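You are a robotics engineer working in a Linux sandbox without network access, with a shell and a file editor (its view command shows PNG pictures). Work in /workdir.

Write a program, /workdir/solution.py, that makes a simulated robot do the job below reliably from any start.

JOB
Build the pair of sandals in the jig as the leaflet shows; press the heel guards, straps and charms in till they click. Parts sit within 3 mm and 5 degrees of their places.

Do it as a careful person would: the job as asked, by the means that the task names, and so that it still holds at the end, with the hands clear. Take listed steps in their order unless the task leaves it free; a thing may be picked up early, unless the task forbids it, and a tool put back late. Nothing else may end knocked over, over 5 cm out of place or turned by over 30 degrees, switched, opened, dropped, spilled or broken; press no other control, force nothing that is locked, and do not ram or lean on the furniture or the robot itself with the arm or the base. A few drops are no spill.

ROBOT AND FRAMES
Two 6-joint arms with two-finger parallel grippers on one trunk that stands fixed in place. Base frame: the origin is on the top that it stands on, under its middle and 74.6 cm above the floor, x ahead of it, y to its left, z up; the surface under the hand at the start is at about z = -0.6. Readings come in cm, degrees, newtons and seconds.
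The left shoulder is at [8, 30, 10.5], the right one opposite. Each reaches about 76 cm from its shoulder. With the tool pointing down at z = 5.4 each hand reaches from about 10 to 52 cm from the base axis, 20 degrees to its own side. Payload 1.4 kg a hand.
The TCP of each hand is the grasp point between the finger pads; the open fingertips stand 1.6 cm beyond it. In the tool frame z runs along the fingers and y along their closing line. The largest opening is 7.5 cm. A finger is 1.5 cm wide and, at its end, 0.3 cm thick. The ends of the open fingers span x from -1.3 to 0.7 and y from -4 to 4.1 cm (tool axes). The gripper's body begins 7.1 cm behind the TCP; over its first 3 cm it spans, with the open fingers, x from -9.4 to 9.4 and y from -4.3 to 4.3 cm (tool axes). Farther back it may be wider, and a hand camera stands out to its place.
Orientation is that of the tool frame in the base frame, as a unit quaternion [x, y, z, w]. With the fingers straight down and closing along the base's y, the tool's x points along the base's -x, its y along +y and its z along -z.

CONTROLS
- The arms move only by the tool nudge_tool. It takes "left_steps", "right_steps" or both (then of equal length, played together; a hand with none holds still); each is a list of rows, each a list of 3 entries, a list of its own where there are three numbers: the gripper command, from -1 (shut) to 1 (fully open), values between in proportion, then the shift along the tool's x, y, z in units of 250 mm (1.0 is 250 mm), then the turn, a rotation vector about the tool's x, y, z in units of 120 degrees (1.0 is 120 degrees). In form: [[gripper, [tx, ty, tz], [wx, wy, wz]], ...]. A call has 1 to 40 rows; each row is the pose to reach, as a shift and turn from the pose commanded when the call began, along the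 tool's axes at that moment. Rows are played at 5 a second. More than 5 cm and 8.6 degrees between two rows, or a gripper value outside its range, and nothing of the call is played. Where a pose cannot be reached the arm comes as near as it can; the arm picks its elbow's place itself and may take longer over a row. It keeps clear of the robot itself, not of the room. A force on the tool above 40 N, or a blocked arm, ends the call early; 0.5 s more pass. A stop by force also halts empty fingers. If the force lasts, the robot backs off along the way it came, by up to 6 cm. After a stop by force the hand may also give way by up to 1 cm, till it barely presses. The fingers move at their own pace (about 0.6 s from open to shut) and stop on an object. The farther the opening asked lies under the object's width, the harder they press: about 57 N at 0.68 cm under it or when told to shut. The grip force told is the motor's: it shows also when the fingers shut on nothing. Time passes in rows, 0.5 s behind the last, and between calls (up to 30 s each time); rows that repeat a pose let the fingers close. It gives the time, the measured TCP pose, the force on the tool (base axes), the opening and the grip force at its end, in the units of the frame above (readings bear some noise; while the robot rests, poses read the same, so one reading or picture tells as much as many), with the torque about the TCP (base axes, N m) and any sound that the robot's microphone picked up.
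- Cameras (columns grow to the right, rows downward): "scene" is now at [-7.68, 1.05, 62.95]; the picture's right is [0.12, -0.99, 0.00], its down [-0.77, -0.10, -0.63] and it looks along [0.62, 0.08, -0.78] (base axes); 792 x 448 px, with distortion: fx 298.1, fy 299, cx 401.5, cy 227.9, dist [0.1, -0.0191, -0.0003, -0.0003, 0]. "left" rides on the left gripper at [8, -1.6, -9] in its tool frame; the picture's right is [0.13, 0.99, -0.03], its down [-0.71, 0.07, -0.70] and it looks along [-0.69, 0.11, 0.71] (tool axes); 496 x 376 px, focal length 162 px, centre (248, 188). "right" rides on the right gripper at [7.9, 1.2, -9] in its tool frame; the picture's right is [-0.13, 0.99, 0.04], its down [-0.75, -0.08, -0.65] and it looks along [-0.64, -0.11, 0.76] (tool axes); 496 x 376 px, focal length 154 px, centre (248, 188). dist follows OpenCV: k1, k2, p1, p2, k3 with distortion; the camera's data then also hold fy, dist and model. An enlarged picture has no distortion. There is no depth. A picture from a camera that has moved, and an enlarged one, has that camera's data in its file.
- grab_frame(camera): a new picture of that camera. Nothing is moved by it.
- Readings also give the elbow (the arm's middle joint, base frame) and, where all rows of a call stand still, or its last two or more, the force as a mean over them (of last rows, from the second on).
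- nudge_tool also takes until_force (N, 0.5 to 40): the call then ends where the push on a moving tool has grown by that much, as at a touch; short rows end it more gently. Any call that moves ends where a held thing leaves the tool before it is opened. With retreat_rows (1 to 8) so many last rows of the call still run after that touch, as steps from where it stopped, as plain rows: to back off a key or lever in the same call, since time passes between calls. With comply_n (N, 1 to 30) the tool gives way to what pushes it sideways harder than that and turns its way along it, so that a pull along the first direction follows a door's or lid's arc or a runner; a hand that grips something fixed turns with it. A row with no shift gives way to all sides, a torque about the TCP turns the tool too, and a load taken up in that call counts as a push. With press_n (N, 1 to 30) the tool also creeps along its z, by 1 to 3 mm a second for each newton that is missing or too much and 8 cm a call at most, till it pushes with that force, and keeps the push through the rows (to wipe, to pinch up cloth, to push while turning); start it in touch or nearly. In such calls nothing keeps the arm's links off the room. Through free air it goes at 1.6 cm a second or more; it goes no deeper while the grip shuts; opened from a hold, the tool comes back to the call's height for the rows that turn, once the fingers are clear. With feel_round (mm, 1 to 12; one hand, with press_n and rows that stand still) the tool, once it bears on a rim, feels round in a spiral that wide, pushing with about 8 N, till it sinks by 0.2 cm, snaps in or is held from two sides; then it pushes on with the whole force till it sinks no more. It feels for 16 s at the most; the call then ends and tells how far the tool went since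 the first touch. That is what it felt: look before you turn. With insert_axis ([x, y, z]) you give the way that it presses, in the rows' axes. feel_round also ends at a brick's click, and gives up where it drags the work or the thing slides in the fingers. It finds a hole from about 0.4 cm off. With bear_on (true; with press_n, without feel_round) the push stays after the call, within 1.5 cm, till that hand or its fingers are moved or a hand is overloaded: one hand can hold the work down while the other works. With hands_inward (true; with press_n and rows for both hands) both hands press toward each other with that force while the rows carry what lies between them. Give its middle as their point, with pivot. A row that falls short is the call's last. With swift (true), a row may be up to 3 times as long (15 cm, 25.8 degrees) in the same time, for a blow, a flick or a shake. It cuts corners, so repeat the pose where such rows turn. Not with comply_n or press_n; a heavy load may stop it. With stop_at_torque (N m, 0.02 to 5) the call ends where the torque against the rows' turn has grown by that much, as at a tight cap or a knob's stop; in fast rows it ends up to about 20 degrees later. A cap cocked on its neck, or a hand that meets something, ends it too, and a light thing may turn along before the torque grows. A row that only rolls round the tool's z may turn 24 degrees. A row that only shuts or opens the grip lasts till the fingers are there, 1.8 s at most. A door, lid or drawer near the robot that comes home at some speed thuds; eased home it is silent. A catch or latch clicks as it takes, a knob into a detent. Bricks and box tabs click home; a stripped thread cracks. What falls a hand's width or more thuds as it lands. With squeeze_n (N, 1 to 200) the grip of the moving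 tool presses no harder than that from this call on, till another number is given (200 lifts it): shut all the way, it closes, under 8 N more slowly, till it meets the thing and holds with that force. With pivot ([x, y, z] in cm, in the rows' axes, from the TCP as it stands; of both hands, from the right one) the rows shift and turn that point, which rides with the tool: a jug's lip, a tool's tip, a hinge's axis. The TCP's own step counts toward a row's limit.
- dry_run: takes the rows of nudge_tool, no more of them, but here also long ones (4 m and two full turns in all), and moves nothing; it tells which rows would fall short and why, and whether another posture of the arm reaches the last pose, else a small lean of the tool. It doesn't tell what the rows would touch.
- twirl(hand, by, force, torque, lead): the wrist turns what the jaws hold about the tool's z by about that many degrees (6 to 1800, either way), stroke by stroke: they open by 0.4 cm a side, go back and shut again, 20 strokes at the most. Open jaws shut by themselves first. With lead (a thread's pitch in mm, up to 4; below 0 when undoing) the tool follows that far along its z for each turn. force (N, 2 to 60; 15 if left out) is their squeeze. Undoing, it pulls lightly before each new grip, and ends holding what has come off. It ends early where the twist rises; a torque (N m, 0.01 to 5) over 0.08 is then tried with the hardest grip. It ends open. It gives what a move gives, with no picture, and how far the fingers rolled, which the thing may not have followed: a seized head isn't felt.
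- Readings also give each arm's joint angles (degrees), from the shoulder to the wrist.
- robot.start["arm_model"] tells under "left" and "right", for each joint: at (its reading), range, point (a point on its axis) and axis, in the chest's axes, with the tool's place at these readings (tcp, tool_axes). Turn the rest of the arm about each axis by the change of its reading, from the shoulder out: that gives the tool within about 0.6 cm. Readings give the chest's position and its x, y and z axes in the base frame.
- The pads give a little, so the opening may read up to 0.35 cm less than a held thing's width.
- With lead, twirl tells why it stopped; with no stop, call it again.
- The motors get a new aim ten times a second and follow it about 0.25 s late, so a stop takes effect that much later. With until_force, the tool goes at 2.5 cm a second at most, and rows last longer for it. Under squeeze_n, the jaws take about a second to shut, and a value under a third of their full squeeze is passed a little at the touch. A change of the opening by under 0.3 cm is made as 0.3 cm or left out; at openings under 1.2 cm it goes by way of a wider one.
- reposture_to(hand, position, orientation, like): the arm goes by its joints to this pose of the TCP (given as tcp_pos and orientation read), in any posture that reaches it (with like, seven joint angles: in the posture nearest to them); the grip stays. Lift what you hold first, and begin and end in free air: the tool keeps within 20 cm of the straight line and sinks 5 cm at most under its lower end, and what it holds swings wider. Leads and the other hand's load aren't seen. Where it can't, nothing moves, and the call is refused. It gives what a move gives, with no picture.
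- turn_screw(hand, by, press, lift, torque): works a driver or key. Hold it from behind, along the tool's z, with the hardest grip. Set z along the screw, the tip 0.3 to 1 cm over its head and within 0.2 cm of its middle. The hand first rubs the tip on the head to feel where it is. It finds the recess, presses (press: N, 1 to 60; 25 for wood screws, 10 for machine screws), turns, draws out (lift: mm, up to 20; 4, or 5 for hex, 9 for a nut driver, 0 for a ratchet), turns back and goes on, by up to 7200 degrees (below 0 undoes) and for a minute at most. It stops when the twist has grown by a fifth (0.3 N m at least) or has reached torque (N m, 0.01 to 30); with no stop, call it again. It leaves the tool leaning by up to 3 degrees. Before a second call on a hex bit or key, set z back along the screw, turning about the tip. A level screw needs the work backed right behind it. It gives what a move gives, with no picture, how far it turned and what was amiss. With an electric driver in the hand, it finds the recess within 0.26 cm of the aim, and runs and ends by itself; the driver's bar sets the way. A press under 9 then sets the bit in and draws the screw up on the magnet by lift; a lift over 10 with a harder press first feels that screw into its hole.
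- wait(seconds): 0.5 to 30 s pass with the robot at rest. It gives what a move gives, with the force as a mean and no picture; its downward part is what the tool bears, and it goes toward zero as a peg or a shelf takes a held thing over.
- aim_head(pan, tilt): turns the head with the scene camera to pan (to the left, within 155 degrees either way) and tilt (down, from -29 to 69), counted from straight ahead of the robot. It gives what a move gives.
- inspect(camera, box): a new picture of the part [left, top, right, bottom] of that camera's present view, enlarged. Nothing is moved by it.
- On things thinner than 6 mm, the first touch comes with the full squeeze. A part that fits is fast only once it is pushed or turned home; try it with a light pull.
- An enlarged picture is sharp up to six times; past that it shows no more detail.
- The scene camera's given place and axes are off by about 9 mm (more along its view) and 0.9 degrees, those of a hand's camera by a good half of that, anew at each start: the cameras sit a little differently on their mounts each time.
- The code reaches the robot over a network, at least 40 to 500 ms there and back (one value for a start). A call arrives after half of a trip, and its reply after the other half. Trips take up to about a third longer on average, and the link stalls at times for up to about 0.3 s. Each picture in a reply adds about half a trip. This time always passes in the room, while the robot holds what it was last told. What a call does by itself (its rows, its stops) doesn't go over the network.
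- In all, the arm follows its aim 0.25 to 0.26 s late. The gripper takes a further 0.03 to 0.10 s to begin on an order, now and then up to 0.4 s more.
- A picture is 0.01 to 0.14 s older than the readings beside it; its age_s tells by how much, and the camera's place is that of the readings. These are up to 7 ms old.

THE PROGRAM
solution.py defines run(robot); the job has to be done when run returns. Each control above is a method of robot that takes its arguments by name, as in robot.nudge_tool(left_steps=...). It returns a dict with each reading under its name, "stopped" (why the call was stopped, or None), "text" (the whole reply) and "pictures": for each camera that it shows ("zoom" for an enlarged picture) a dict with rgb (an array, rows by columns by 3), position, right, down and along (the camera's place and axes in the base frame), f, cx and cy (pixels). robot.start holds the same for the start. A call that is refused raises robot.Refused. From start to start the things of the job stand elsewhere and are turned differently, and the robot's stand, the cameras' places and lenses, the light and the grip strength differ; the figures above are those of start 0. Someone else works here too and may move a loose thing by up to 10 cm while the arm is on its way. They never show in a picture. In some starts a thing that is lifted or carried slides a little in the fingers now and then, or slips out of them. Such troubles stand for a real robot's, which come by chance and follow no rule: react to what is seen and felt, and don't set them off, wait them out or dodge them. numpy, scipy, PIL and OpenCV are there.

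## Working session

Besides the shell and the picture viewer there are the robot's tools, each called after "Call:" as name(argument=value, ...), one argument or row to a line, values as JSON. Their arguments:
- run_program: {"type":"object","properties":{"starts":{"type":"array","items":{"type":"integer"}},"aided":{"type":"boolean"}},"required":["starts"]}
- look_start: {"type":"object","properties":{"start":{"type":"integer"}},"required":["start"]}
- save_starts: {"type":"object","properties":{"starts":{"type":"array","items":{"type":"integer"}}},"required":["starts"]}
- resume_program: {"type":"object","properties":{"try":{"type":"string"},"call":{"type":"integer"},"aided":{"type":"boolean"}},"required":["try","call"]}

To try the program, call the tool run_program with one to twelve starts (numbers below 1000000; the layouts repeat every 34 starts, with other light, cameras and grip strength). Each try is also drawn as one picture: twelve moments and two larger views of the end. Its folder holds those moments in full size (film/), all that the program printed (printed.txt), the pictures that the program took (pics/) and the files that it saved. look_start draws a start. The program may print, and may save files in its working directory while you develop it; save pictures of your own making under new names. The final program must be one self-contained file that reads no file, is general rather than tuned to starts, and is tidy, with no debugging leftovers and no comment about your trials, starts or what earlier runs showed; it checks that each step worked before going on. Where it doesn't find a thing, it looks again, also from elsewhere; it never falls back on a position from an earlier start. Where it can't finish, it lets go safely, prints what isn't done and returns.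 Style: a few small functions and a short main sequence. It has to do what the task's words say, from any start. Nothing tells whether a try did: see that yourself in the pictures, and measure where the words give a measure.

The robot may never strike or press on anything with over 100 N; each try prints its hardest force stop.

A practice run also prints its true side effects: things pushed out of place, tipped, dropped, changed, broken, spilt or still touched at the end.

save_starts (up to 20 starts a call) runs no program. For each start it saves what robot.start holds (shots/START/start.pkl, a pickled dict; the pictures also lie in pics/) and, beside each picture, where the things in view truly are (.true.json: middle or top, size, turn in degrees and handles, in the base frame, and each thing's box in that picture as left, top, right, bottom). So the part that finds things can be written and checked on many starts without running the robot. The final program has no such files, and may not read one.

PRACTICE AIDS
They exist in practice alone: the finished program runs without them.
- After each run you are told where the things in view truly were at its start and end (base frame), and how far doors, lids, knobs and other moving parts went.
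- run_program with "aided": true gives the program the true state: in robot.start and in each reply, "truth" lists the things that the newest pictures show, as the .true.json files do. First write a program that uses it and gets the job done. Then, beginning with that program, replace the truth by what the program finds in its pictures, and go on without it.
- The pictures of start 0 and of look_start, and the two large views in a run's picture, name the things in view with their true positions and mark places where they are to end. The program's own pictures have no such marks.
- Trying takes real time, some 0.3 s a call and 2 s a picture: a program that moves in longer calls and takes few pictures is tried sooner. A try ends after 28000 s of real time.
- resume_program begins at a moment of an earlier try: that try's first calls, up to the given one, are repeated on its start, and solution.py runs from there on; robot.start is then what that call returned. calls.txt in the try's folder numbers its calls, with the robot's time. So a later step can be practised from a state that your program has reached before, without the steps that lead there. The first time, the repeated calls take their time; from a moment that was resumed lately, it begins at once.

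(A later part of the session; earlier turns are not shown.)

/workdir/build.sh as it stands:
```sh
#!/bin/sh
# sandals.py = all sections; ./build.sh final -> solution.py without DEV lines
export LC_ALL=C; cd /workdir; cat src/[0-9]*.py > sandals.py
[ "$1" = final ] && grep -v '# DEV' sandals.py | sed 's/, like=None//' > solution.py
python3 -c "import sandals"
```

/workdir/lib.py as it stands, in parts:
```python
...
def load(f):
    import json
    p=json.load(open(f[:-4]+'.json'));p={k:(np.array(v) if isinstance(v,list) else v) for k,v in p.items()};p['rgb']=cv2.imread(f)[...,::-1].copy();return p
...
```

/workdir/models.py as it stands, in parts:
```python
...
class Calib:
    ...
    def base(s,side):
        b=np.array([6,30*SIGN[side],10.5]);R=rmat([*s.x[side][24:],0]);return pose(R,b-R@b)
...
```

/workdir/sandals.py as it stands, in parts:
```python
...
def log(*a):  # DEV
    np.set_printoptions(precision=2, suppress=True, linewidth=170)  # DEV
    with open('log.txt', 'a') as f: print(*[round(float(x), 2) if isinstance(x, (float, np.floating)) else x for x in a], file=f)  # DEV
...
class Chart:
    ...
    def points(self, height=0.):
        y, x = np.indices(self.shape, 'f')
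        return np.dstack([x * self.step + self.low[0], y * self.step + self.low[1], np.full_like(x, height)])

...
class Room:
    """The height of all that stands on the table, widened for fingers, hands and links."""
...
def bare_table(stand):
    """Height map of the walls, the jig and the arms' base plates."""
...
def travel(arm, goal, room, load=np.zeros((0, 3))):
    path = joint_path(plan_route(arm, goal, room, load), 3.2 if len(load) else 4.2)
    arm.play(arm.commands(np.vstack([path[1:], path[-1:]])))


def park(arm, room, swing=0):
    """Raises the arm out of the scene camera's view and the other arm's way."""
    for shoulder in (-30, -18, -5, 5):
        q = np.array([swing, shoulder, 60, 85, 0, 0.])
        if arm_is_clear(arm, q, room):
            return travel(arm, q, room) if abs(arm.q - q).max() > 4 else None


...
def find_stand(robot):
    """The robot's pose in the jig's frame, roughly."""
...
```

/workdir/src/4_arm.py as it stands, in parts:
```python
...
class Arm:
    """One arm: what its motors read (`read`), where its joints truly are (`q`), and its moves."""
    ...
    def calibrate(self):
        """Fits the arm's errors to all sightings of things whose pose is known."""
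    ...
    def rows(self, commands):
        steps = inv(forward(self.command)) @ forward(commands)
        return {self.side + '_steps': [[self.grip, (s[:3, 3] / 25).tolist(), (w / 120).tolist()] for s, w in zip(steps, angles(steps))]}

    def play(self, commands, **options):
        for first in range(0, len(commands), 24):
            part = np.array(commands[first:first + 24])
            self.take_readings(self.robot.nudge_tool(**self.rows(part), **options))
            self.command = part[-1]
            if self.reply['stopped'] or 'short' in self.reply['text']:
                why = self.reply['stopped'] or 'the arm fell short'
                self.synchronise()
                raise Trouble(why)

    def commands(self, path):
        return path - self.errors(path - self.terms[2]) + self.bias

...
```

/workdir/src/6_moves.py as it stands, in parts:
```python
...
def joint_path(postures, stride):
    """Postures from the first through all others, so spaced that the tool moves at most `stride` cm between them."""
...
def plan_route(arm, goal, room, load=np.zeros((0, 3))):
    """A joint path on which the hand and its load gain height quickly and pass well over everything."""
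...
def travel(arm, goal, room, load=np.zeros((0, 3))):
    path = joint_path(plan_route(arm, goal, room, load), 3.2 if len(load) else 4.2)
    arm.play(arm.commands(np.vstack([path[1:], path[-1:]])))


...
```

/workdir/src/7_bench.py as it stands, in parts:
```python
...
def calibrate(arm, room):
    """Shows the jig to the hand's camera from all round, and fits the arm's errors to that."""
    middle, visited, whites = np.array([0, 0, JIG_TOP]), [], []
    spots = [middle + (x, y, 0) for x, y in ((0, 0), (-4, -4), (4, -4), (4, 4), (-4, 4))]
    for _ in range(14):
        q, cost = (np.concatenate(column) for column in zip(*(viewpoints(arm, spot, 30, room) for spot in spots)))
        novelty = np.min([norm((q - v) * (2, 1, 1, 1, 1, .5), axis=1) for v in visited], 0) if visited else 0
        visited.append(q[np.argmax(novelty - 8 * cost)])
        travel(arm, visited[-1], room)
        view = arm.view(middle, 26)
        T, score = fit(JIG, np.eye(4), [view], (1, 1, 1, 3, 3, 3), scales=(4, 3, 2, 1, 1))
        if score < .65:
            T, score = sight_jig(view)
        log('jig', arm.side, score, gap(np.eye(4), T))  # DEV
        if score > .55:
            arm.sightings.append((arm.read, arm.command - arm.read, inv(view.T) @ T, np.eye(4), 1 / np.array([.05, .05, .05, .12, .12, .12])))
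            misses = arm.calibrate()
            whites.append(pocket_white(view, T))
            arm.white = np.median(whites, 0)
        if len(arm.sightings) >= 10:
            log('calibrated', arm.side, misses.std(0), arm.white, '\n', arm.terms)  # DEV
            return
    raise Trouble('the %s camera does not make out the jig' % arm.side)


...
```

Call:
run_program(
  starts=[1,24,28,12,13,7,3,5,17,18,20,27],
  aided=true,
)

```text
start 1: the program crashed; ended at 135 s after 91 calls; force stops 0; side effects: none; picture: runs/018_start1/film.png
truly, at the start (base frame, cm): left-foot sandal sole middle [28.3, -39.8, 0.4], turned -111.0 degrees; round heel cushion middle [10.3, 4.8, -0.3], turned 33.0 degrees; square toe cushion middle [25.4, -19.5, -0.3], turned 25.0 degrees; left-foot footbed middle [32.7, 31.8, -0.2], turned -106.0 degrees; right-foot sandal sole middle [32.1, 45.2, 0.4], turned 136.0 degrees; round heel cushion middle [19.5, 23.3, -0.3], turned -7.0 degrees; square toe cushion middle [21.3, -7.4, -0.3], turned 34.0 degrees; right-foot footbed middle [-2.2, -14.2, -0.2], turned 34.0 degrees; orange heel guard middle [40.8, -29.9, 0.4], turned -48.0 degrees; orange sandal strap middle [34.4, -23.5, 1.6], turned 70.0 degrees; yellow star charm middle [17.5, 13.3, 0.0], turned -158.0 degrees; blue ball charm middle [39.1, -12.4, 0.0], turned -146.0 degrees; white cloud charm middle [29.9, 1.7, 0.3], turned 31.0 degrees; teal heel guard middle [7.5, 17.1, 0.4], turned -176.0 degrees; teal sandal strap middle [45.8, 29.8, 1.6], turned 94.0 degrees; purple flower charm middle [54.3, 4.1, 0.0], turned -1.0 degrees
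truly, at the end (base frame, cm): left-foot sandal sole middle [28.3, -39.8, 0.4], turned -111.0 degrees; round heel cushion middle [10.3, 4.8, -0.3], turned 33.0 degrees; square toe cushion middle [25.4, -19.5, -0.3], turned 25.0 degrees; left-foot footbed middle [32.7, 31.8, -0.2], turned -106.0 degrees; right-foot sandal sole middle [32.1, 45.2, 0.4], turned 136.0 degrees; round heel cushion middle [19.5, 23.3, -0.3], turned -7.0 degrees; square toe cushion middle [21.3, -7.4, -0.3], turned 34.0 degrees; right-foot footbed middle [-2.2, -14.2, -0.2], turned 34.0 degrees; orange heel guard middle [40.8, -29.9, 0.4], turned -48.0 degrees; orange sandal strap middle [34.4, -23.5, 1.6], turned 70.0 degrees; yellow star charm middle [17.5, 13.3, 0.0], turned -158.0 degrees; blue ball charm middle [39.1, -12.4, 0.0], turned -146.0 degrees; white cloud charm middle [29.9, 1.7, 0.3], turned 31.0 degrees; teal heel guard middle [7.5, 17.1, 0.4], turned -176.0 degrees; teal sandal strap middle [45.8, 29.8, 1.6], turned 94.0 degrees; purple flower charm middle [54.3, 4.1, 0.0], turned -1.0 degrees
Traceback (most recent call last):
  File "solution.py", line 24, in run
    calibrate(a,room)
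    ~~~~~~~~~^^^^^^^^
  File "/workdir/sandals.py", line 884, in calibrate
    travel(arm, visited[-1], room)
    ~~~~~~^^^^^^^^^^^^^^^^^^^^^^^^
  File "/workdir/sandals.py", line 821, in travel
    arm.play(arm.commands(np.vstack([path[1:], path[-1:]])))
    ~~~~~~~~^^^^^^^^^^^^^^^^^^^^^^^^^^^^^^^^^^^^^^^^^^^^^^^^
  File "/workdir/sandals.py", line 603, in play
    raise Trouble(why)
sandals.Trouble: the arm fell short

start 24: the program crashed; ended at 167 s after 105 calls; force stops 0; side effects: none; picture: runs/018_start24/film.png
truly, at the start (base frame, cm): left-foot sandal sole middle [34.1, -18.0, 0.3], turned 58.0 degrees; round heel cushion middle [23.7, 15.3, -0.4], turned 44.0 degrees; square toe cushion middle [21.4, 22.4, -0.4], turned 122.0 degrees; left-foot footbed middle [27.3, 44.3, -0.3], turned 105.0 degrees; right-foot sandal sole middle [50.7, 48.0, 0.3], turned -130.0 degrees; round heel cushion middle [46.3, 0.3, -0.4], turned -57.0 degrees; square toe cushion middle [49.6, -9.1, -0.4], turned -22.0 degrees; right-foot footbed middle [31.7, -32.5, -0.3], turned -133.0 degrees; orange heel guard middle [28.1, -1.8, 0.3], turned -96.0 degrees; orange sandal strap middle [65.4, 7.5, 1.5], turned 10.0 degrees; yellow star charm middle [35.8, 1.3, -0.1], turned -109.0 degrees; blue ball charm middle [37.6, 22.6, 0.3], turned -156.0 degrees; white cloud charm middle [40.2, 10.4, 0.2], turned 124.0 degrees; teal heel guard middle [26.8, 28.9, 0.3], turned -27.0 degrees; teal sandal strap middle [48.6, 36.0, 1.5], turned 167.0 degrees; purple flower charm middle [58.1, 4.4, -0.1], turned 92.0 degrees
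truly, at the end (base frame, cm): left-foot sandal sole middle [34.1, -18.0, 0.3], turned 58.0 degrees; round heel cushion middle [23.7, 15.3, -0.4], turned 44.0 degrees; square toe cushion middle [21.4, 22.4, -0.4], turned 122.0 degrees; left-foot footbed middle [27.3, 44.3, -0.3], turned 105.0 degrees; right-foot sandal sole middle [50.7, 48.0, 0.3], turned -130.0 degrees; round heel cushion middle [46.3, 0.3, -0.4], turned -57.0 degrees; square toe cushion middle [49.6, -9.1, -0.4], turned -22.0 degrees; right-foot footbed middle [31.7, -32.5, -0.3], turned -133.0 degrees; orange heel guard middle [28.1, -1.8, 0.3], turned -96.0 degrees; orange sandal strap middle [65.4, 7.5, 1.5], turned 10.0 degrees; yellow star charm middle [35.8, 1.3, -0.1], turned -109.0 degrees; blue ball charm middle [37.6, 22.6, 0.3], turned -156.0 degrees; white cloud charm middle [40.2, 10.4, 0.2], turned 124.0 degrees; teal heel guard middle [26.8, 28.9, 0.3], turned -27.0 degrees; teal sandal strap middle [48.6, 36.0, 1.5], turned 167.0 degrees; purple flower charm middle [58.1, 4.4, -0.1], turned 92.0 degrees
Traceback (most recent call last):
  File "solution.py", line 24, in run
    calibrate(a,room)
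    ~~~~~~~~~^^^^^^^^
  File "/workdir/sandals.py", line 884, in calibrate
    travel(arm, visited[-1], room)
    ~~~~~~^^^^^^^^^^^^^^^^^^^^^^^^
  File "/workdir/sandals.py", line 821, in travel
    arm.play(arm.commands(np.vstack([path[1:], path[-1:]])))
    ~~~~~~~~^^^^^^^^^^^^^^^^^^^^^^^^^^^^^^^^^^^^^^^^^^^^^^^^
  File "/workdir/sandals.py", line 598, in play
    self.take_readings(self.robot.nudge_tool(**self.rows(part), **options))
                       ~~~~~~~~~~~~~~~~~~~~~^^^^^^^^^^^^^^^^^^^^^^^^^^^^^^
Refused: row 1 steps farther than a row can; nothing moved

start 28: the program ran to its end; ended at 175 s after 122 calls; force stops 0; side effects: none; picture: runs/018_start28/film.png
truly, at the start (base frame, cm): left-foot sandal sole middle [35.0, -39.5, 0.6], turned 154.0 degrees; round heel cushion middle [14.8, -7.0, 0.0], turned 140.0 degrees; square toe cushion middle [17.3, 5.0, 0.0], turned 72.0 degrees; left-foot footbed middle [54.8, -19.2, 0.0], turned 179.0 degrees; right-foot sandal sole middle [37.2, 37.5, 0.6], turned 26.0 degrees; round heel cushion middle [18.6, 20.9, 0.0], turned 161.0 degrees; square toe cushion middle [24.5, -5.0, 0.0], turned -165.0 degrees; right-foot footbed middle [22.9, 35.8, 0.0], turned -65.0 degrees; orange heel guard middle [60.3, 3.9, 0.7], turned 0.0 degrees; orange sandal strap middle [20.6, -22.6, 1.9], turned 89.0 degrees; yellow star charm middle [60.2, -7.7, 0.3], turned 119.0 degrees; blue ball charm middle [56.7, 10.2, 0.3], turned -102.0 degrees; white cloud charm middle [36.6, 16.8, 0.5], turned 35.0 degrees; teal heel guard middle [11.8, 10.3, 0.7], turned 1.0 degrees; teal sandal strap middle [22.5, 45.5, 1.9], turned 157.0 degrees; purple flower charm middle [28.6, 30.1, 0.3], turned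 -3.0 degrees
truly, at the end (base frame, cm): left-foot sandal sole middle [35.0, -39.5, 0.6], turned 154.0 degrees; round heel cushion middle [14.8, -7.0, 0.0], turned 140.0 degrees; square toe cushion middle [17.3, 5.0, 0.0], turned 72.0 degrees; left-foot footbed middle [54.8, -19.2, 0.0], turned 179.0 degrees; right-foot sandal sole middle [37.2, 37.5, 0.6], turned 26.0 degrees; round heel cushion middle [18.6, 20.9, 0.0], turned 161.0 degrees; square toe cushion middle [24.5, -5.0, 0.0], turned -165.0 degrees; right-foot footbed middle [22.9, 35.8, 0.0], turned -65.0 degrees; orange heel guard middle [60.3, 3.9, 0.7], turned 0.0 degrees; orange sandal strap middle [20.6, -22.6, 1.9], turned 89.0 degrees; yellow star charm middle [60.2, -7.7, 0.3], turned 119.0 degrees; blue ball charm middle [56.7, 10.2, 0.3], turned -102.0 degrees; white cloud charm middle [36.6, 16.8, 0.5], turned 35.0 degrees; teal heel guard middle [11.8, 10.3, 0.7], turned 1.0 degrees; teal sandal strap middle [22.5, 45.5, 1.9], turned 157.0 degrees; purple flower charm middle [28.6, 30.1, 0.3], turned -3.0 degrees

start 12: the program ran to its end; ended at 180 s after 115 calls; force stops 0; side effects: none; picture: runs/018_start12/film.png
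truly, at the start (base frame, cm): left-foot sandal sole middle [28.8, -40.9, 0.7], turned -141.0 degrees; round heel cushion middle [28.5, 23.0, 0.0], turned -136.0 degrees; square toe cushion middle [22.0, 52.5, 0.0], turned -118.0 degrees; left-foot footbed middle [30.5, 31.7, 0.1], turned -83.0 degrees; right-foot sandal sole middle [35.9, 39.8, 0.7], turned -90.0 degrees; round heel cushion middle [60.8, 0.7, 0.0], turned -154.0 degrees; square toe cushion middle [13.6, 1.4, 0.0], turned -151.0 degrees; right-foot footbed middle [27.6, -22.8, 0.1], turned -46.0 degrees; orange heel guard middle [60.8, 8.1, 0.7], turned 174.0 degrees; orange sandal strap middle [42.8, 20.2, 1.9], turned 66.0 degrees; yellow star charm middle [20.6, -2.9, 0.3], turned -5.0 degrees; blue ball charm middle [35.5, -0.9, 0.7], turned -11.0 degrees; white cloud charm middle [31.7, -20.7, 1.1], turned 102.0 degrees; teal heel guard middle [57.0, -22.4, 0.7], turned -76.0 degrees; teal sandal strap middle [51.7, -14.8, 1.9], turned -125.0 degrees; purple flower charm middle [37.2, 14.6, 0.3], turned 87.0 degrees
truly, at the end (base frame, cm): left-foot sandal sole middle [28.8, -40.9, 0.7], turned -141.0 degrees; round heel cushion middle [28.5, 23.0, 0.0], turned -136.0 degrees; square toe cushion middle [22.0, 52.5, 0.0], turned -118.0 degrees; left-foot footbed middle [30.5, 31.7, 0.1], turned -83.0 degrees; right-foot sandal sole middle [35.9, 39.8, 0.7], turned -90.0 degrees; round heel cushion middle [60.8, 0.7, 0.0], turned -154.0 degrees; square toe cushion middle [13.6, 1.4, 0.0], turned -151.0 degrees; right-foot footbed middle [27.6, -22.8, 0.1], turned -46.0 degrees; orange heel guard middle [60.8, 8.1, 0.7], turned 174.0 degrees; orange sandal strap middle [42.8, 20.2, 1.9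], turned 66.0 degrees; yellow star charm middle [20.6, -2.9, 0.3], turned -5.0 degrees; blue ball charm middle [35.5, -0.9, 0.7], turned -11.0 degrees; white cloud charm middle [31.7, -20.7, 1.1], turned 102.0 degrees; teal heel guard middle [57.0, -22.4, 0.7], turned -76.0 degrees; teal sandal strap middle [51.7, -14.8, 1.9], turned -125.0 degrees; purple flower charm middle [37.2, 14.6, 0.3], turned 87.0 degrees

start 13: the program crashed; ended at 39 s after 35 calls; force stops 0; side effects: none; picture: runs/018_start13/film.png
truly, at the start (base frame, cm): left-foot sandal sole middle [21.7, -11.1, 0.2], turned 72.0 degrees; round heel cushion middle [14.7, 22.4, -0.5], turned 13.0 degrees; square toe cushion middle [30.0, -2.2, -0.5], turned -127.0 degrees; left-foot footbed middle [21.7, 50.5, -0.4], turned -88.0 degrees; right-foot sandal sole middle [26.1, 67.8, 0.2], turned -157.0 degrees; round heel cushion middle [16.1, 32.8, -0.5], turned 33.0 degrees; right-foot footbed middle [40.7, -5.8, -0.4], turned -85.0 degrees; orange heel guard middle [13.7, 9.9, 0.2], turned -93.0 degrees; orange sandal strap middle [26.4, -25.5, 1.4], turned -175.0 degrees; yellow star charm middle [40.7, 8.7, -0.2], turned 36.0 degrees; blue ball charm middle [57.7, 22.5, -0.2], turned 24.0 degrees; white cloud charm middle [18.8, 49.8, 0.6], turned 130.0 degrees; teal heel guard middle [12.4, 43.5, 0.2], turned 72.0 degrees; teal sandal strap middle [40.8, 43.2, 1.4], turned -128.0 degrees; purple flower charm middle [31.2, 44.9, -0.2], turned -29.0 degrees; red heart charm middle [36.2, 18.4, 0.2], turned 146.0 degrees
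truly, at the end (base frame, cm): left-foot sandal sole middle [21.7, -11.1, 0.2], turned 72.0 degrees; round heel cushion middle [14.7, 22.4, -0.5], turned 13.0 degrees; square toe cushion middle [30.0, -2.2, -0.5], turned -127.0 degrees; left-foot footbed middle [21.7, 50.5, -0.4], turned -88.0 degrees; right-foot sandal sole middle [26.1, 67.8, 0.2], turned -157.0 degrees; round heel cushion middle [16.1, 32.8, -0.5], turned 33.0 degrees; square toe cushion middle [21.2, 39.9, -0.5], turned 97.0 degrees; right-foot footbed middle [40.7, -5.8, -0.4], turned -85.0 degrees; orange heel guard middle [13.7, 9.9, 0.2], turned -93.0 degrees; orange sandal strap middle [26.4, -25.5, 1.4], turned -175.0 degrees; yellow star charm middle [40.7, 8.7, -0.2], turned 36.0 degrees; blue ball charm middle [57.7, 22.5, -0.2], turned 24.0 degrees; white cloud charm middle [18.8, 49.8, 0.6], turned 130.0 degrees; teal heel guard middle [12.4, 43.5, 0.2], turned 72.0 degrees; teal sandal strap middle [40.8, 43.2, 1.4], turned -128.0 degrees; purple flower charm middle [31.2, 44.9, -0.2], turned -29.0 degrees
Traceback (most recent call last):
  File "solution.py", line 24, in run
    calibrate(a,room)
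    ~~~~~~~~~^^^^^^^^
  File "/workdir/sandals.py", line 884, in calibrate
    travel(arm, visited[-1], room)
    ~~~~~~^^^^^^^^^^^^^^^^^^^^^^^^
  File "/workdir/sandals.py", line 821, in travel
    arm.play(arm.commands(np.vstack([path[1:], path[-1:]])))
    ~~~~~~~~^^^^^^^^^^^^^^^^^^^^^^^^^^^^^^^^^^^^^^^^^^^^^^^^
  File "/workdir/sandals.py", line 603, in play
    raise Trouble(why)
sandals.Trouble: the arm fell short

start 7: the program crashed; ended at 138 s after 95 calls; force stops 0; side effects: none; picture: runs/018_start7/film.png
truly, at the start (base frame, cm): left-foot sandal sole middle [29.0, 44.7, 0.3], turned 100.0 degrees; round heel cushion middle [23.6, -0.7, -0.4], turned 90.0 degrees; square toe cushion middle [17.6, 22.0, -0.4], turned -73.0 degrees; left-foot footbed middle [20.5, 35.2, -0.3], turned -113.0 degrees; right-foot sandal sole middle [38.3, -39.3, 0.3], turned 128.0 degrees; round heel cushion middle [21.3, -27.7, -0.4], turned 146.0 degrees; square toe cushion middle [25.6, -15.0, -0.4], turned -42.0 degrees; right-foot footbed middle [38.4, -20.1, -0.3], turned -78.0 degrees; orange heel guard middle [14.5, -5.2, 0.3], turned -178.0 degrees; orange sandal strap middle [32.0, 24.3, 1.6], turned 178.0 degrees; yellow star charm middle [18.6, 17.5, 0.0], turned -152.0 degrees; blue ball charm middle [24.0, 20.9, 0.0], turned 92.0 degrees; white cloud charm middle [42.0, -18.4, 0.7], turned -133.0 degrees; teal heel guard middle [19.0, 10.6, 0.3], turned -50.0 degrees; teal sandal strap middle [52.1, -23.1, 1.6], turned -21.0 degrees; purple flower charm middle [46.2, -11.2, 0.0], turned -169.0 degrees
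truly, at the end (base frame, cm): left-foot sandal sole middle [29.0, 44.7, 0.3], turned 100.0 degrees; round heel cushion middle [23.6, -0.7, -0.4], turned 90.0 degrees; square toe cushion middle [17.6, 22.0, -0.4], turned -73.0 degrees; left-foot footbed middle [20.5, 35.2, -0.3], turned -113.0 degrees; right-foot sandal sole middle [38.3, -39.3, 0.3], turned 128.0 degrees; round heel cushion middle [21.3, -27.7, -0.4], turned 146.0 degrees; square toe cushion middle [25.6, -15.0, -0.4], turned -42.0 degrees; right-foot footbed middle [38.4, -20.1, -0.3], turned -78.0 degrees; orange heel guard middle [14.5, -5.2, 0.3], turned -178.0 degrees; orange sandal strap middle [32.0, 24.3, 1.6], turned 178.0 degrees; yellow star charm middle [18.6, 17.5, 0.0], turned -152.0 degrees; blue ball charm middle [24.0, 20.9, 0.0], turned 92.0 degrees; white cloud charm middle [42.0, -18.4, 0.7], turned -133.0 degrees; teal heel guard middle [19.0, 10.6, 0.3], turned -50.0 degrees; teal sandal strap middle [52.1, -23.1, 1.6], turned -21.0 degrees; purple flower charm middle [46.2, -11.2, 0.0], turned -169.0 degrees
Traceback (most recent call last):
  File "solution.py", line 24, in run
    calibrate(a,room)
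    ~~~~~~~~~^^^^^^^^
  File "/workdir/sandals.py", line 884, in calibrate
    travel(arm, visited[-1], room)
    ~~~~~~^^^^^^^^^^^^^^^^^^^^^^^^
  File "/workdir/sandals.py", line 821, in travel
    arm.play(arm.commands(np.vstack([path[1:], path[-1:]])))
    ~~~~~~~~^^^^^^^^^^^^^^^^^^^^^^^^^^^^^^^^^^^^^^^^^^^^^^^^
  File "/workdir/sandals.py", line 603, in play
    raise Trouble(why)
sandals.Trouble: the arm fell short

start 3: the program ran to its end; ended at 168 s after 121 calls; force stops 0; side effects: none; picture: runs/018_start3/film.png
truly, at the start (base frame, cm): left-foot sandal sole middle [11.1, -13.1, 0.6], turned 33.0 degrees; round heel cushion middle [33.1, 40.7, 0.0], turned 57.0 degrees; square toe cushion middle [20.6, 32.1, 0.0], turned -78.0 degrees; left-foot footbed middle [39.4, -24.5, 0.0], turned 135.0 degrees; right-foot sandal sole middle [51.9, 46.7, 0.6], turned 104.0 degrees; round heel cushion middle [29.9, -18.4, 0.0], turned 37.0 degrees; square toe cushion middle [24.9, -6.4, 0.0], turned -178.0 degrees; right-foot footbed middle [47.4, 33.3, 0.0], turned -130.0 degrees; orange heel guard middle [22.3, 23.9, 0.7], turned 96.0 degrees; orange sandal strap middle [14.5, 13.1, 1.9], turned 38.0 degrees; yellow star charm middle [31.3, 1.5, 0.7], turned 135.0 degrees; blue ball charm middle [36.3, 24.5, 0.3], turned 8.0 degrees; white cloud charm middle [60.9, 27.9, 0.1], turned -163.0 degrees; teal heel guard middle [24.6, -22.2, 0.7], turned 132.0 degrees; teal sandal strap middle [44.4, 23.2, 1.9], turned 25.0 degrees; purple flower charm middle [43.8, 6.0, 0.7], turned 177.0 degrees
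truly, at the end (base frame, cm): left-foot sandal sole middle [11.1, -13.1, 0.6], turned 33.0 degrees; round heel cushion middle [33.1, 40.7, 0.0], turned 57.0 degrees; square toe cushion middle [20.6, 32.1, 0.0], turned -78.0 degrees; left-foot footbed middle [39.4, -24.5, 0.0], turned 135.0 degrees; right-foot sandal sole middle [51.9, 46.7, 0.6], turned 104.0 degrees; round heel cushion middle [29.9, -18.4, 0.0], turned 37.0 degrees; square toe cushion middle [24.9, -6.4, 0.0], turned -178.0 degrees; right-foot footbed middle [47.4, 33.3, 0.0], turned -130.0 degrees; orange heel guard middle [22.3, 23.9, 0.7], turned 96.0 degrees; orange sandal strap middle [14.5, 13.1, 1.9], turned 38.0 degrees; yellow star charm middle [31.3, 1.5, 0.7], turned 135.0 degrees; blue ball charm middle [36.3, 24.5, 0.3], turned 8.0 degrees; white cloud charm middle [60.9, 27.9, 0.1], turned -163.0 degrees; teal heel guard middle [24.6, -22.2, 0.7], turned 132.0 degrees; teal sandal strap middle [44.4, 23.2, 1.9], turned 25.0 degrees; purple flower charm middle [43.8, 6.0, 0.7], turned 177.0 degrees

start 5: the program ran to its end; ended at 188 s after 126 calls; force stops 0; side effects: none; picture: runs/018_start5/film.png
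truly, at the start (base frame, cm): left-foot sandal sole middle [16.7, 15.5, 0.9], turned 87.0 degrees; round heel cushion middle [64.6, -34.7, 0.3], turned 146.0 degrees; square toe cushion middle [40.1, 5.8, 0.3], turned -141.0 degrees; left-foot footbed middle [15.1, 1.3, 0.3], turned 70.0 degrees; right-foot sandal sole middle [58.6, -61.6, 0.9], turned 164.0 degrees; round heel cushion middle [69.0, -18.3, 0.3], turned 61.0 degrees; square toe cushion middle [34.6, 11.0, 0.3], turned -9.0 degrees; right-foot footbed middle [23.8, -35.3, 0.3], turned -159.0 degrees; orange heel guard middle [18.9, -19.2, 0.9], turned 96.0 degrees; orange sandal strap middle [31.5, 1.3, 2.2], turned 1.0 degrees; yellow star charm middle [27.1, -37.4, 1.5], turned -27.0 degrees; blue ball charm middle [49.0, 1.5, 0.6], turned 64.0 degrees; white cloud charm middle [23.4, -25.4, 0.4], turned 72.0 degrees; teal heel guard middle [23.6, -6.2, 0.9], turned 174.0 degrees; teal sandal strap middle [54.1, -35.0, 2.2], turned -127.0 degrees; purple flower charm middle [67.1, -21.6, 0.6], turned 95.0 degrees
truly, at the end (base frame, cm): left-foot sandal sole middle [16.7, 15.5, 0.9], turned 87.0 degrees; round heel cushion middle [64.6, -34.7, 0.3], turned 146.0 degrees; square toe cushion middle [40.1, 5.8, 0.3], turned -141.0 degrees; left-foot footbed middle [15.1, 1.3, 0.3], turned 70.0 degrees; right-foot sandal sole middle [58.6, -61.6, 0.9], turned 164.0 degrees; round heel cushion middle [69.0, -18.3, 0.3], turned 61.0 degrees; square toe cushion middle [34.6, 11.0, 0.3], turned -9.0 degrees; right-foot footbed middle [23.8, -35.3, 0.3], turned -159.0 degrees; orange heel guard middle [18.9, -19.2, 0.9], turned 96.0 degrees; orange sandal strap middle [31.5, 1.3, 2.2], turned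 1.0 degrees; yellow star charm middle [27.1, -37.4, 1.5], turned -27.0 degrees; blue ball charm middle [49.0, 1.5, 0.6], turned 64.0 degrees; white cloud charm middle [23.4, -25.4, 0.4], turned 72.0 degrees; teal heel guard middle [23.6, -6.2, 0.9], turned 174.0 degrees; teal sandal strap middle [54.1, -35.0, 2.2], turned -127.0 degrees; purple flower charm middle [67.1, -21.6, 0.6], turned 95.0 degrees

start 17: the program crashed; ended at 148 s after 104 calls; force stops 0; side effects: none; picture: runs/018_start17/film.png
truly, at the start (base frame, cm): left-foot sandal sole middle [22.6, -36.3, 0.8], turned 43.0 degrees; round heel cushion middle [57.5, 40.0, 0.1], turned 2.0 degrees; square toe cushion middle [51.7, 18.1, 0.1], turned 49.0 degrees; left-foot footbed middle [22.0, 30.5, 0.2], turned -32.0 degrees; right-foot sandal sole middle [31.5, 49.1, 0.8], turned -69.0 degrees; round heel cushion middle [59.1, -0.8, 0.1], turned -86.0 degrees; square toe cushion middle [48.1, -15.6, 0.1], turned -151.0 degrees; right-foot footbed middle [14.7, -4.4, 0.2], turned 150.0 degrees; orange heel guard middle [33.2, 29.6, 0.8], turned 93.0 degrees; orange sandal strap middle [43.2, 26.4, 2.0], turned 150.0 degrees; yellow star charm middle [26.9, -4.3, 0.5], turned -25.0 degrees; blue ball charm middle [38.6, 31.0, 0.4], turned -15.0 degrees; white cloud charm middle [54.1, 36.1, 0.3], turned -35.0 degrees; teal heel guard middle [18.3, 16.8, 0.8], turned -73.0 degrees; teal sandal strap middle [50.3, -24.4, 2.0], turned 156.0 degrees; purple flower charm middle [39.6, -2.0, 0.9], turned -9.0 degrees
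truly, at the end (base frame, cm): left-foot sandal sole middle [22.6, -36.3, 0.8], turned 43.0 degrees; round heel cushion middle [57.5, 40.0, 0.1], turned 2.0 degrees; square toe cushion middle [51.7, 18.1, 0.1], turned 49.0 degrees; left-foot footbed middle [22.0, 30.5, 0.2], turned -32.0 degrees; right-foot sandal sole middle [31.5, 49.1, 0.8], turned -69.0 degrees; round heel cushion middle [59.1, -0.8, 0.1], turned -86.0 degrees; square toe cushion middle [48.1, -15.6, 0.1], turned -151.0 degrees; right-foot footbed middle [14.7, -4.4, 0.2], turned 150.0 degrees; orange heel guard middle [33.2, 29.6, 0.8], turned 93.0 degrees; orange sandal strap middle [43.2, 26.4, 2.0], turned 150.0 degrees; yellow star charm middle [26.9, -4.3, 0.5], turned -25.0 degrees; blue ball charm middle [38.6, 31.0, 0.4], turned -15.0 degrees; white cloud charm middle [54.1, 36.1, 0.3], turned -35.0 degrees; teal heel guard middle [18.3, 16.8, 0.8], turned -73.0 degrees; teal sandal strap middle [50.3, -24.4, 2.0], turned 156.0 degrees; purple flower charm middle [39.6, -2.0, 0.9], turned -9.0 degrees
Traceback (most recent call last):
  File "solution.py", line 24, in run
    calibrate(a,room)
    ~~~~~~~~~^^^^^^^^
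  File "/workdir/sandals.py", line 884, in calibrate
    travel(arm, visited[-1], room)
    ~~~~~~^^^^^^^^^^^^^^^^^^^^^^^^
  File "/workdir/sandals.py", line 821, in travel
    arm.play(arm.commands(np.vstack([path[1:], path[-1:]])))
    ~~~~~~~~^^^^^^^^^^^^^^^^^^^^^^^^^^^^^^^^^^^^^^^^^^^^^^^^
  File "/workdir/sandals.py", line 603, in play
    raise Trouble(why)
sandals.Trouble: the arm fell short

start 18: the program ran to its end; ended at 186 s after 124 calls; force stops 0; side effects: none; picture: runs/018_start18/film.png
truly, at the start (base frame, cm): left-foot sandal sole middle [15.8, -48.2, 0.7], turned -100.0 degrees; round heel cushion middle [7.3, -5.9, 0.1], turned -110.0 degrees; square toe cushion middle [14.7, 7.1, 0.1], turned 100.0 degrees; left-foot footbed middle [35.2, 25.1, 0.1], turned -109.0 degrees; right-foot sandal sole middle [38.0, 38.8, 0.7], turned 90.0 degrees; round heel cushion middle [36.6, -34.8, 0.1], turned 72.0 degrees; square toe cushion middle [49.6, -16.0, 0.1], turned -25.0 degrees; right-foot footbed middle [23.8, -28.5, 0.1], turned -123.0 degrees; orange heel guard middle [15.5, -3.9, 0.7], turned -108.0 degrees; orange sandal strap middle [53.8, -0.1, 2.0], turned -81.0 degrees; yellow star charm middle [31.5, -10.4, 0.8], turned -100.0 degrees; blue ball charm middle [18.1, 3.3, 0.4], turned -44.0 degrees; white cloud charm middle [35.1, -18.9, 0.2], turned -53.0 degrees; teal heel guard middle [-2.5, -26.9, 0.7], turned -22.0 degrees; teal sandal strap middle [39.4, -27.1, 2.0], turned -158.0 degrees; purple flower charm middle [47.2, -20.5, 0.4], turned 92.0 degrees
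truly, at the end (base frame, cm): left-foot sandal sole middle [15.8, -48.2, 0.7], turned -100.0 degrees; round heel cushion middle [7.3, -5.9, 0.1], turned -110.0 degrees; square toe cushion middle [14.7, 7.1, 0.1], turned 100.0 degrees; left-foot footbed middle [35.2, 25.1, 0.1], turned -109.0 degrees; right-foot sandal sole middle [38.0, 38.8, 0.7], turned 90.0 degrees; round heel cushion middle [36.6, -34.8, 0.1], turned 72.0 degrees; square toe cushion middle [49.6, -16.0, 0.1], turned -25.0 degrees; right-foot footbed middle [23.8, -28.5, 0.1], turned -123.0 degrees; orange heel guard middle [15.5, -3.9, 0.7], turned -108.0 degrees; orange sandal strap middle [53.8, -0.1, 2.0], turned -81.0 degrees; yellow star charm middle [31.5, -10.4, 0.8], turned -100.0 degrees; blue ball charm middle [18.1, 3.3, 0.4], turned -44.0 degrees; white cloud charm middle [35.1, -18.9, 0.2], turned -53.0 degrees; teal heel guard middle [-2.5, -26.9, 0.7], turned -22.0 degrees; teal sandal strap middle [39.4, -27.1, 2.0], turned -158.0 degrees; purple flower charm middle [47.2, -20.5, 0.4], turned 92.0 degrees

start 20: the program ran to its end; ended at 213 s after 125 calls; force stops 0; side effects: none; picture: runs/018_start20/film.png
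truly, at the start (base frame, cm): left-foot sandal sole middle [40.9, 61.3, 1.0], turned -171.0 degrees; round heel cushion middle [36.8, -16.4, 0.3], turned -126.0 degrees; square toe cushion middle [15.1, 22.5, 0.3], turned 119.0 degrees; left-foot footbed middle [49.6, 56.7, 0.4], turned 175.0 degrees; right-foot sandal sole middle [18.4, -19.2, 1.0], turned 168.0 degrees; round heel cushion middle [25.8, 42.4, 0.3], turned -131.0 degrees; square toe cushion middle [48.7, -0.3, 0.3], turned -1.0 degrees; right-foot footbed middle [37.0, 0.8, 0.4], turned -102.0 degrees; orange heel guard middle [39.6, 37.8, 1.0], turned 33.0 degrees; orange sandal strap middle [17.3, 8.9, 2.3], turned 168.0 degrees; yellow star charm middle [35.8, 2.1, 1.6], turned -75.0 degrees; blue ball charm middle [50.7, 37.5, 0.7], turned 138.0 degrees; white cloud charm middle [45.4, 38.5, 0.5], turned 71.0 degrees; teal heel guard middle [63.6, 11.8, 1.0], turned -78.0 degrees; teal sandal strap middle [12.9, 46.3, 2.3], turned -174.0 degrees; purple flower charm middle [20.8, 27.8, 0.7], turned 163.0 degrees
truly, at the end (base frame, cm): left-foot sandal sole middle [40.9, 61.3, 1.0], turned -171.0 degrees; round heel cushion middle [36.8, -16.4, 0.3], turned -126.0 degrees; square toe cushion middle [15.1, 22.5, 0.3], turned 119.0 degrees; left-foot footbed middle [49.6, 56.7, 0.4], turned 175.0 degrees; right-foot sandal sole middle [18.4, -19.2, 1.0], turned 168.0 degrees; round heel cushion middle [25.8, 42.4, 0.3], turned -131.0 degrees; square toe cushion middle [48.7, -0.3, 0.3], turned -1.0 degrees; right-foot footbed middle [37.0, 0.8, 0.4], turned -102.0 degrees; orange heel guard middle [39.6, 37.8, 1.0], turned 33.0 degrees; orange sandal strap middle [17.3, 8.9, 2.3], turned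 168.0 degrees; yellow star charm middle [35.8, 2.1, 1.6], turned -75.0 degrees; blue ball charm middle [50.7, 37.5, 0.7], turned 138.0 degrees; white cloud charm middle [45.4, 38.5, 0.5], turned 71.0 degrees; teal heel guard middle [63.6, 11.8, 1.0], turned -78.0 degrees; teal sandal strap middle [12.9, 46.3, 2.3], turned -174.0 degrees; purple flower charm middle [20.8, 27.8, 0.7], turned 163.0 degrees

start 27: the program crashed; ended at 78 s after 65 calls; force stops 0; side effects: none; picture: runs/018_start27/film.png
truly, at the start (base frame, cm): left-foot sandal sole middle [27.7, -59.2, 0.7], turned 50.0 degrees; round heel cushion middle [26.1, -1.3, 0.1], turned -103.0 degrees; square toe cushion middle [21.9, -15.1, 0.1], turned 76.0 degrees; left-foot footbed middle [33.6, 25.5, 0.1], turned -139.0 degrees; right-foot sandal sole middle [10.3, 13.2, 0.7], turned 92.0 degrees; round heel cushion middle [17.7, -8.7, 0.1], turned -30.0 degrees; square toe cushion middle [55.6, -36.9, 0.1], turned 30.0 degrees; right-foot footbed middle [19.2, -37.2, 0.1], turned -140.0 degrees; orange heel guard middle [23.7, 5.3, 0.8], turned -164.0 degrees; orange sandal strap middle [45.2, -39.7, 2.0], turned -5.0 degrees; yellow star charm middle [33.4, -8.9, 0.6], turned 8.0 degrees; blue ball charm middle [61.7, -13.8, 0.4], turned -132.0 degrees; white cloud charm middle [34.7, -25.3, 0.2], turned 104.0 degrees; teal heel guard middle [53.0, -26.5, 0.8], turned -153.0 degrees; teal sandal strap middle [34.5, 12.1, 2.0], turned 171.0 degrees; purple flower charm middle [42.5, 5.5, 0.4], turned 112.0 degrees
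truly, at the end (base frame, cm): round heel cushion middle [26.1, -1.3, 0.1], turned -103.0 degrees; square toe cushion middle [21.9, -15.1, 0.1], turned 76.0 degrees; left-foot footbed middle [33.6, 25.5, 0.1], turned -139.0 degrees; right-foot sandal sole middle [10.3, 13.2, 0.7], turned 92.0 degrees; round heel cushion middle [17.7, -8.7, 0.1], turned -30.0 degrees; square toe cushion middle [55.6, -36.9, 0.1], turned 30.0 degrees; right-foot footbed middle [19.2, -37.2, 0.1], turned -140.0 degrees; orange heel guard middle [23.7, 5.3, 0.8], turned -164.0 degrees; orange sandal strap middle [45.2, -39.7, 2.0], turned -5.0 degrees; yellow star charm middle [33.4, -8.9, 0.6], turned 8.0 degrees; blue ball charm middle [61.7, -13.8, 0.4], turned -132.0 degrees; white cloud charm middle [34.7, -25.3, 0.2], turned 104.0 degrees; teal heel guard middle [53.0, -26.5, 0.8], turned -153.0 degrees; teal sandal strap middle [34.5, 12.1, 2.0], turned 171.0 degrees; purple flower charm middle [42.5, 5.5, 0.4], turned 112.0 degrees; red heart charm middle [33.6, -33.8, 0.4], turned -141.0 degrees
Traceback (most recent call last):
  File "solution.py", line 24, in run
    calibrate(a,room)
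    ~~~~~~~~~^^^^^^^^
  File "/workdir/sandals.py", line 884, in calibrate
    travel(arm, visited[-1], room)
    ~~~~~~^^^^^^^^^^^^^^^^^^^^^^^^
  File "/workdir/sandals.py", line 821, in travel
    arm.play(arm.commands(np.vstack([path[1:], path[-1:]])))
    ~~~~~~~~^^^^^^^^^^^^^^^^^^^^^^^^^^^^^^^^^^^^^^^^^^^^^^^^
  File "/workdir/sandals.py", line 602, in play
    self.synchronise()
    ~~~~~~~~~~~~~~~~^^
  File "/workdir/sandals.py", line 560, in synchronise
    self.take_readings(self.robot.reposture_to(hand=self.side, position=T[:3, 3].tolist(), like=self.reply[self.side + '_joint angles'],
                       ~~~~~~~~~~~~~~~~~~~~~~~^^^^^^^^^^^^^^^^^^^^^^^^^^^^^^^^^^^^^^^^^^^^^^^^^^^^^^^^^^^^^^^^^^^^^^^^^^^^^^^^^^^^^^^^^^
Refused: it found no way there; nothing moved
```

```bash
cd /workdir; for s in 13 27 1; do tail -n 3 runs/018_start$s/calls.txt | cut -c1-260; tail -n 2 runs/018_start$s/log.txt; done; grep -h overview runs/018*/log.txt; grep -h "fell short\|no view\|no clear" runs/018*/log.txt | cut -c1-100
```

```text
33 32.5 s inspect
34 38.0 s nudge_tool
35 38.9 s reposture_to
jig left 0.86 [0.12 0.48 0.14 1.07 1.09 0.77]
jig left 0.85 [ 0.15 -0.07 -0.26 -1.07 -0.07  0.32]
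62 74.7 s nudge_tool
63 74.7 s inspect
64 78.0 s nudge_tool
jig right 0.83 [-0.28  0.84 -0.48 -2.11 -3.95  1.57]
jig right 0.86 [-0.36  0.74 -0.73 -0.72  0.57 -1.03]
89 130.2 s inspect
90 134.1 s nudge_tool
91 135.0 s reposture_to
jig right 0.87 [-0.26  0.22  0.46  0.26  1.08 -0.75]
jig right 0.68 [ 0.15 -0.05  0.03 -0.29 -0.18  0.08]
overview 0.83 [-0.03 -0.43  1.1  -0.31  0.61 -1.13] [122. 118. 107.]
overview 0.85 [ 0.16 -0.15  0.65  0.15 -0.16 -0.85] [163. 162. 162.]
overview 0.82 [-1.11  1.52 -2.1   0.03 -0.2   0.65] [134.5 127.  135.5]
overview 0.84 [-0.   -0.08  0.57 -0.23 -0.28 -0.67] [144.5 140.5 137. ]
overview 0.86 [-0.01 -0.33  1.16  0.01 -0.85 -0.73] [183. 196. 197.]
overview 0.77 [-0.14  0.2   0.05 -0.15 -0.23  0.17] [109.5 105.  111. ]
overview 0.79 [-0.4   0.87 -0.79  0.15 -0.4  -0.93] [144. 144. 148.]
overview 0.75 [-0.56 -0.97  1.75 -0.5  -0.82 -0.42] [149. 144. 149.]
overview 0.86 [-0.11  0.3  -0.07  0.23  0.22  0.09] [164. 148. 147.]
overview 0.77 [-0.48  0.47 -0.88 -0.3  -0.21 -0.43] [ 97. 107. 104.]
overview 0.8 [-0.5  -0.77  1.41 -0.42 -1.06 -1.1 ] [174. 169. 167.]
overview 0.82 [-0.16 -0.96  1.53  0.77 -0.95 -1.4 ] [136.5 129.5 122.5]
no view orange heel guard [-6.84 25.65  0.6 ]
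```

```bash
cd /workdir && python3 - <<'E'
p='src/4_arm.py';s=open(p).read()
s=s.replace("""                why = self.reply['stopped'] or 'the arm fell short'
""","""                why = self.reply['stopped'] or 'the arm fell short'
                log('STOP', self.reply['text'][:420], '\\n', self.read, '\\n', part[::3])  # DEV
""")
open(p,'w').write(s)
E
./build.sh; cp solution.py old/collect2.py
cat > solution.py <<'E'
import sys,pickle,time
sys.path.insert(0,'/workdir')
import sandals
from sandals import *
def run(robot):
    stand=find_stand(robot)
    arms=[Arm(robot,s,stand) for s in('left','right')];arms[0].other,arms[1].other=arms[::-1]
    H=bare_table(stand);x,y,_=np.moveaxis(Room.chart.points(),-1,0);H=np.maximum(H,np.where((x<-11)&(y>15),35,np.where(y>21,10,0))).astype('f')
    room=Room(np.maximum(H,4.7))
    for a in arms:park(a,room)
    a=arms[0];base=np.array([-20,10,85,60,0,0.]);travel(a,base,room)
    out=[]
    for q4 in(88,70,50,20,-20):
      for q5 in(-85,-70,-55,-40,-20,0,20,40,55,70,85):
        q=np.array([base+(0,0,0,q4-60,0,0),[*base[:3],q4,q5,0]]+[[*base[:3],q4,q5,q6] for q6 in(-30,-60,-90,-115,-60,0,30,60,90,115)])
        try:t=robot.dry_run(**a.rows(q))['text']
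        except robot.Refused as e:t=str(e)
        log(q4,q5,t[:300].replace('\n',' '))
    travel(a,np.array([0,-30,60,85,0,0.]),room)
    try:calibrate(a,room)
    except Trouble as e:print(e)
E
```

```text
(no output)
```

Call:
run_program(
  starts=[13],
)

```text
start 13: the program crashed; ended at 23 s after 63 calls; force stops 0; side effects: none; picture: runs/019_start13/film.png
truly, at the start (base frame, cm): left-foot sandal sole middle [21.7, -11.1, 0.2], turned 72.0 degrees; round heel cushion middle [14.7, 22.4, -0.5], turned 13.0 degrees; square toe cushion middle [30.0, -2.2, -0.5], turned -127.0 degrees; left-foot footbed middle [21.7, 50.5, -0.4], turned -88.0 degrees; right-foot sandal sole middle [26.1, 67.8, 0.2], turned -157.0 degrees; round heel cushion middle [16.1, 32.8, -0.5], turned 33.0 degrees; right-foot footbed middle [40.7, -5.8, -0.4], turned -85.0 degrees; orange heel guard middle [13.7, 9.9, 0.2], turned -93.0 degrees; orange sandal strap middle [26.4, -25.5, 1.4], turned -175.0 degrees; yellow star charm middle [40.7, 8.7, -0.2], turned 36.0 degrees; blue ball charm middle [57.7, 22.5, -0.2], turned 24.0 degrees; white cloud charm middle [18.8, 49.8, 0.6], turned 130.0 degrees; teal heel guard middle [12.4, 43.5, 0.2], turned 72.0 degrees; teal sandal strap middle [40.8, 43.2, 1.4], turned -128.0 degrees; purple flower charm middle [31.2, 44.9, -0.2], turned -29.0 degrees; red heart charm middle [36.2, 18.4, 0.2], turned 146.0 degrees
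truly, at the end (base frame, cm): left-foot sandal sole middle [21.7, -11.1, 0.2], turned 72.0 degrees; round heel cushion middle [14.7, 22.4, -0.5], turned 13.0 degrees; square toe cushion middle [30.0, -2.2, -0.5], turned -127.0 degrees; left-foot footbed middle [21.7, 50.5, -0.4], turned -88.0 degrees; right-foot sandal sole middle [26.1, 67.8, 0.2], turned -157.0 degrees; round heel cushion middle [16.1, 32.8, -0.5], turned 33.0 degrees; square toe cushion middle [21.2, 39.9, -0.5], turned 97.0 degrees; right-foot footbed middle [40.7, -5.8, -0.4], turned -85.0 degrees; orange heel guard middle [13.7, 9.9, 0.2], turned -93.0 degrees; orange sandal strap middle [26.4, -25.5, 1.4], turned -175.0 degrees; yellow star charm middle [40.7, 8.7, -0.2], turned 36.0 degrees; blue ball charm middle [57.7, 22.5, -0.2], turned 24.0 degrees; teal heel guard middle [12.4, 43.5, 0.2], turned 72.0 degrees; teal sandal strap middle [40.8, 43.2, 1.4], turned -128.0 degrees; purple flower charm middle [31.2, 44.9, -0.2], turned -29.0 degrees; red heart charm middle [36.2, 18.4, 0.2], turned 146.0 degrees
Traceback (most recent call last):
  File "solution.py", line 19, in run
    travel(a,np.array([0,-30,60,85,0,0.]),room)
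    ~~~~~~^^^^^^^^^^^^^^^^^^^^^^^^^^^^^^^^^^^^^
  File "/workdir/sandals.py", line 822, in travel
    arm.play(arm.commands(np.vstack([path[1:], path[-1:]])))
    ~~~~~~~~^^^^^^^^^^^^^^^^^^^^^^^^^^^^^^^^^^^^^^^^^^^^^^^^
  File "/workdir/sandals.py", line 598, in play
    self.take_readings(self.robot.nudge_tool(**self.rows(part), **options))
                       ~~~~~~~~~~~~~~~~~~~~~^^^^^^^^^^^^^^^^^^^^^^^^^^^^^^
Refused: row 1 steps farther than a row can; nothing moved
```

```bash
cd /workdir && cut -c1-230 runs/019_start13/log.txt | awk 'NR<=55{k=$0; sub(/^[^ ]+ [^ ]+ /,"",k); if(k!=p)print; p=k; next}{print}'
```

```text
88 -85 left hand would fall short: row 2, 3 (row 2: joint 4 at its end (1 is at the shoulder); short by 22.3 cm and 85.0 degrees; another posture of the arm reaches the last pose)
88 -70 left hand would fall short: row 2, 3 (row 2: joint 4 at its end (1 is at the shoulder); short by 18.9 cm and 71.0 degrees; another posture of the arm reaches the last pose)
88 -55 left hand would fall short: row 2, 3 (row 2: joint 4 at its end (1 is at the shoulder); short by 15.2 cm and 56.0 degrees; another posture of the arm reaches the last pose)
88 -40 left hand would fall short: row 2 (row 2: joint 4 at its end (1 is at the shoulder); short by 11.2 cm and 40.0 degrees; another posture of the arm reaches the last pose)
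88 -20 every row is in reach
88 40 left hand would fall short: row 2, 3, 4, 5 (row 2: joint 4 at its end (1 is at the shoulder); short by 11.5 cm and 40.0 degrees; another posture of the arm reaches the last pose)
88 55 left hand would fall short: row 2, 3, 4, 5, 6, 7, 8 (row 2: joint 4 at its end (1 is at the shoulder); short by 15.5 cm and 56.0 degrees; another posture of the arm reaches the last pose)
88 70 left hand would fall short: row 2, 3, 4, 5, 6, 7, 8 (row 2: joint 4 at its end (1 is at the shoulder); short by 19.2 cm and 71.0 degrees; another posture of the arm reaches the last pose)
88 85 left hand would fall short: row 2, 3, 4, 5, 6, 7, 8, 9 (row 2: joint 4 at its end (1 is at the shoulder); short by 22.6 cm and 85.0 degrees; another posture of the arm reaches the last pose)
70 -85 every row is in reach
-20 -85 left hand would fall short: row 6, 7 (row 6: the arm can't take that pose from this posture; short by 1.4 cm and 239.0 degrees; another posture of the arm reaches the last pose)
-20 -70 every row is in reach
-20 85 left hand would fall short: row 12 (row 12: the arm can't take that pose from this posture; short by 1.4 cm and 239.0 degrees; another posture of the arm reaches the last pose)
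```

```bash
cd /workdir && python3 - <<'E'
p='src/6_moves.py';s=open(p).read()
s=s.replace("""    path = joint_path(plan_route(arm, goal, room, load), 3.2 if len(load) else 4.2)
    arm.play(arm.commands(np.vstack([path[1:], path[-1:]])))""","""    way = plan_route(arm, goal, room, load)
    path = joint_path(np.vstack([arm.command, arm.commands(way[1:])]), 3.2 if len(load) else 4.3)
    arm.play(np.vstack([path[1:], path[-1:]]))""")
open(p,'w').write(s)
p='src/7_bench.py';s=open(p).read()
s=s.replace("""        travel(arm, visited[-1], room)
""","""        try:
            travel(arm, visited[-1], room)
        except Trouble:
            continue
""").replace("for _ in range(14):","for _ in range(18):")
open(p,'w').write(s)
E
./build.sh; cp old/collect2.py solution.py; python3 -c "
import pickle
d=pickle.load(open('shots/13/start.pkl','rb'))
for j in d['arm_model']['left']['joints'] if 'joints' in d['arm_model']['left'] else d['arm_model']['left'].items(): print(str(j)[:150])
"
```

```text
('at', [0.55, 25.0, 0.0, 75.54, 81.14, 89.4, 0.57])
('range', [[-148.0, 173.0], [-88.0, 118.0], [0.0, 0.0], [2.0, 175.0], [-88.0, 88.0], [2.0, 178.0], [-118.0, 118.0]])
('point', [[6.0, 30.0, -4.09], [8.0, 29.98, 0.0], [8.0, 29.98, 0.0], [19.15, 29.87, 23.93], [44.34, 29.63, 25.35], [48.07, 29.6, 17.84], [44.02, 29.6,
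('axis', [[0.0, 0.0, -1.0], [0.0095, 1.0, 0.0], [0.0, 0.0, 0.0], [0.0095, 1.0, 0.0], [0.0095, 1.0, 0.0], [0.9995, -0.0095, -0.0292], [0.0293, 0.0101, 
('slides', [False, False, False, False, False, False, False])
('tcp', [39.24, 29.47, 1.46])
('tool_axes', [[-0.9996, -0.0005, 0.0293], [-0.0008, 0.9999, -0.0101], [-0.0293, -0.0101, -0.9995]])
```

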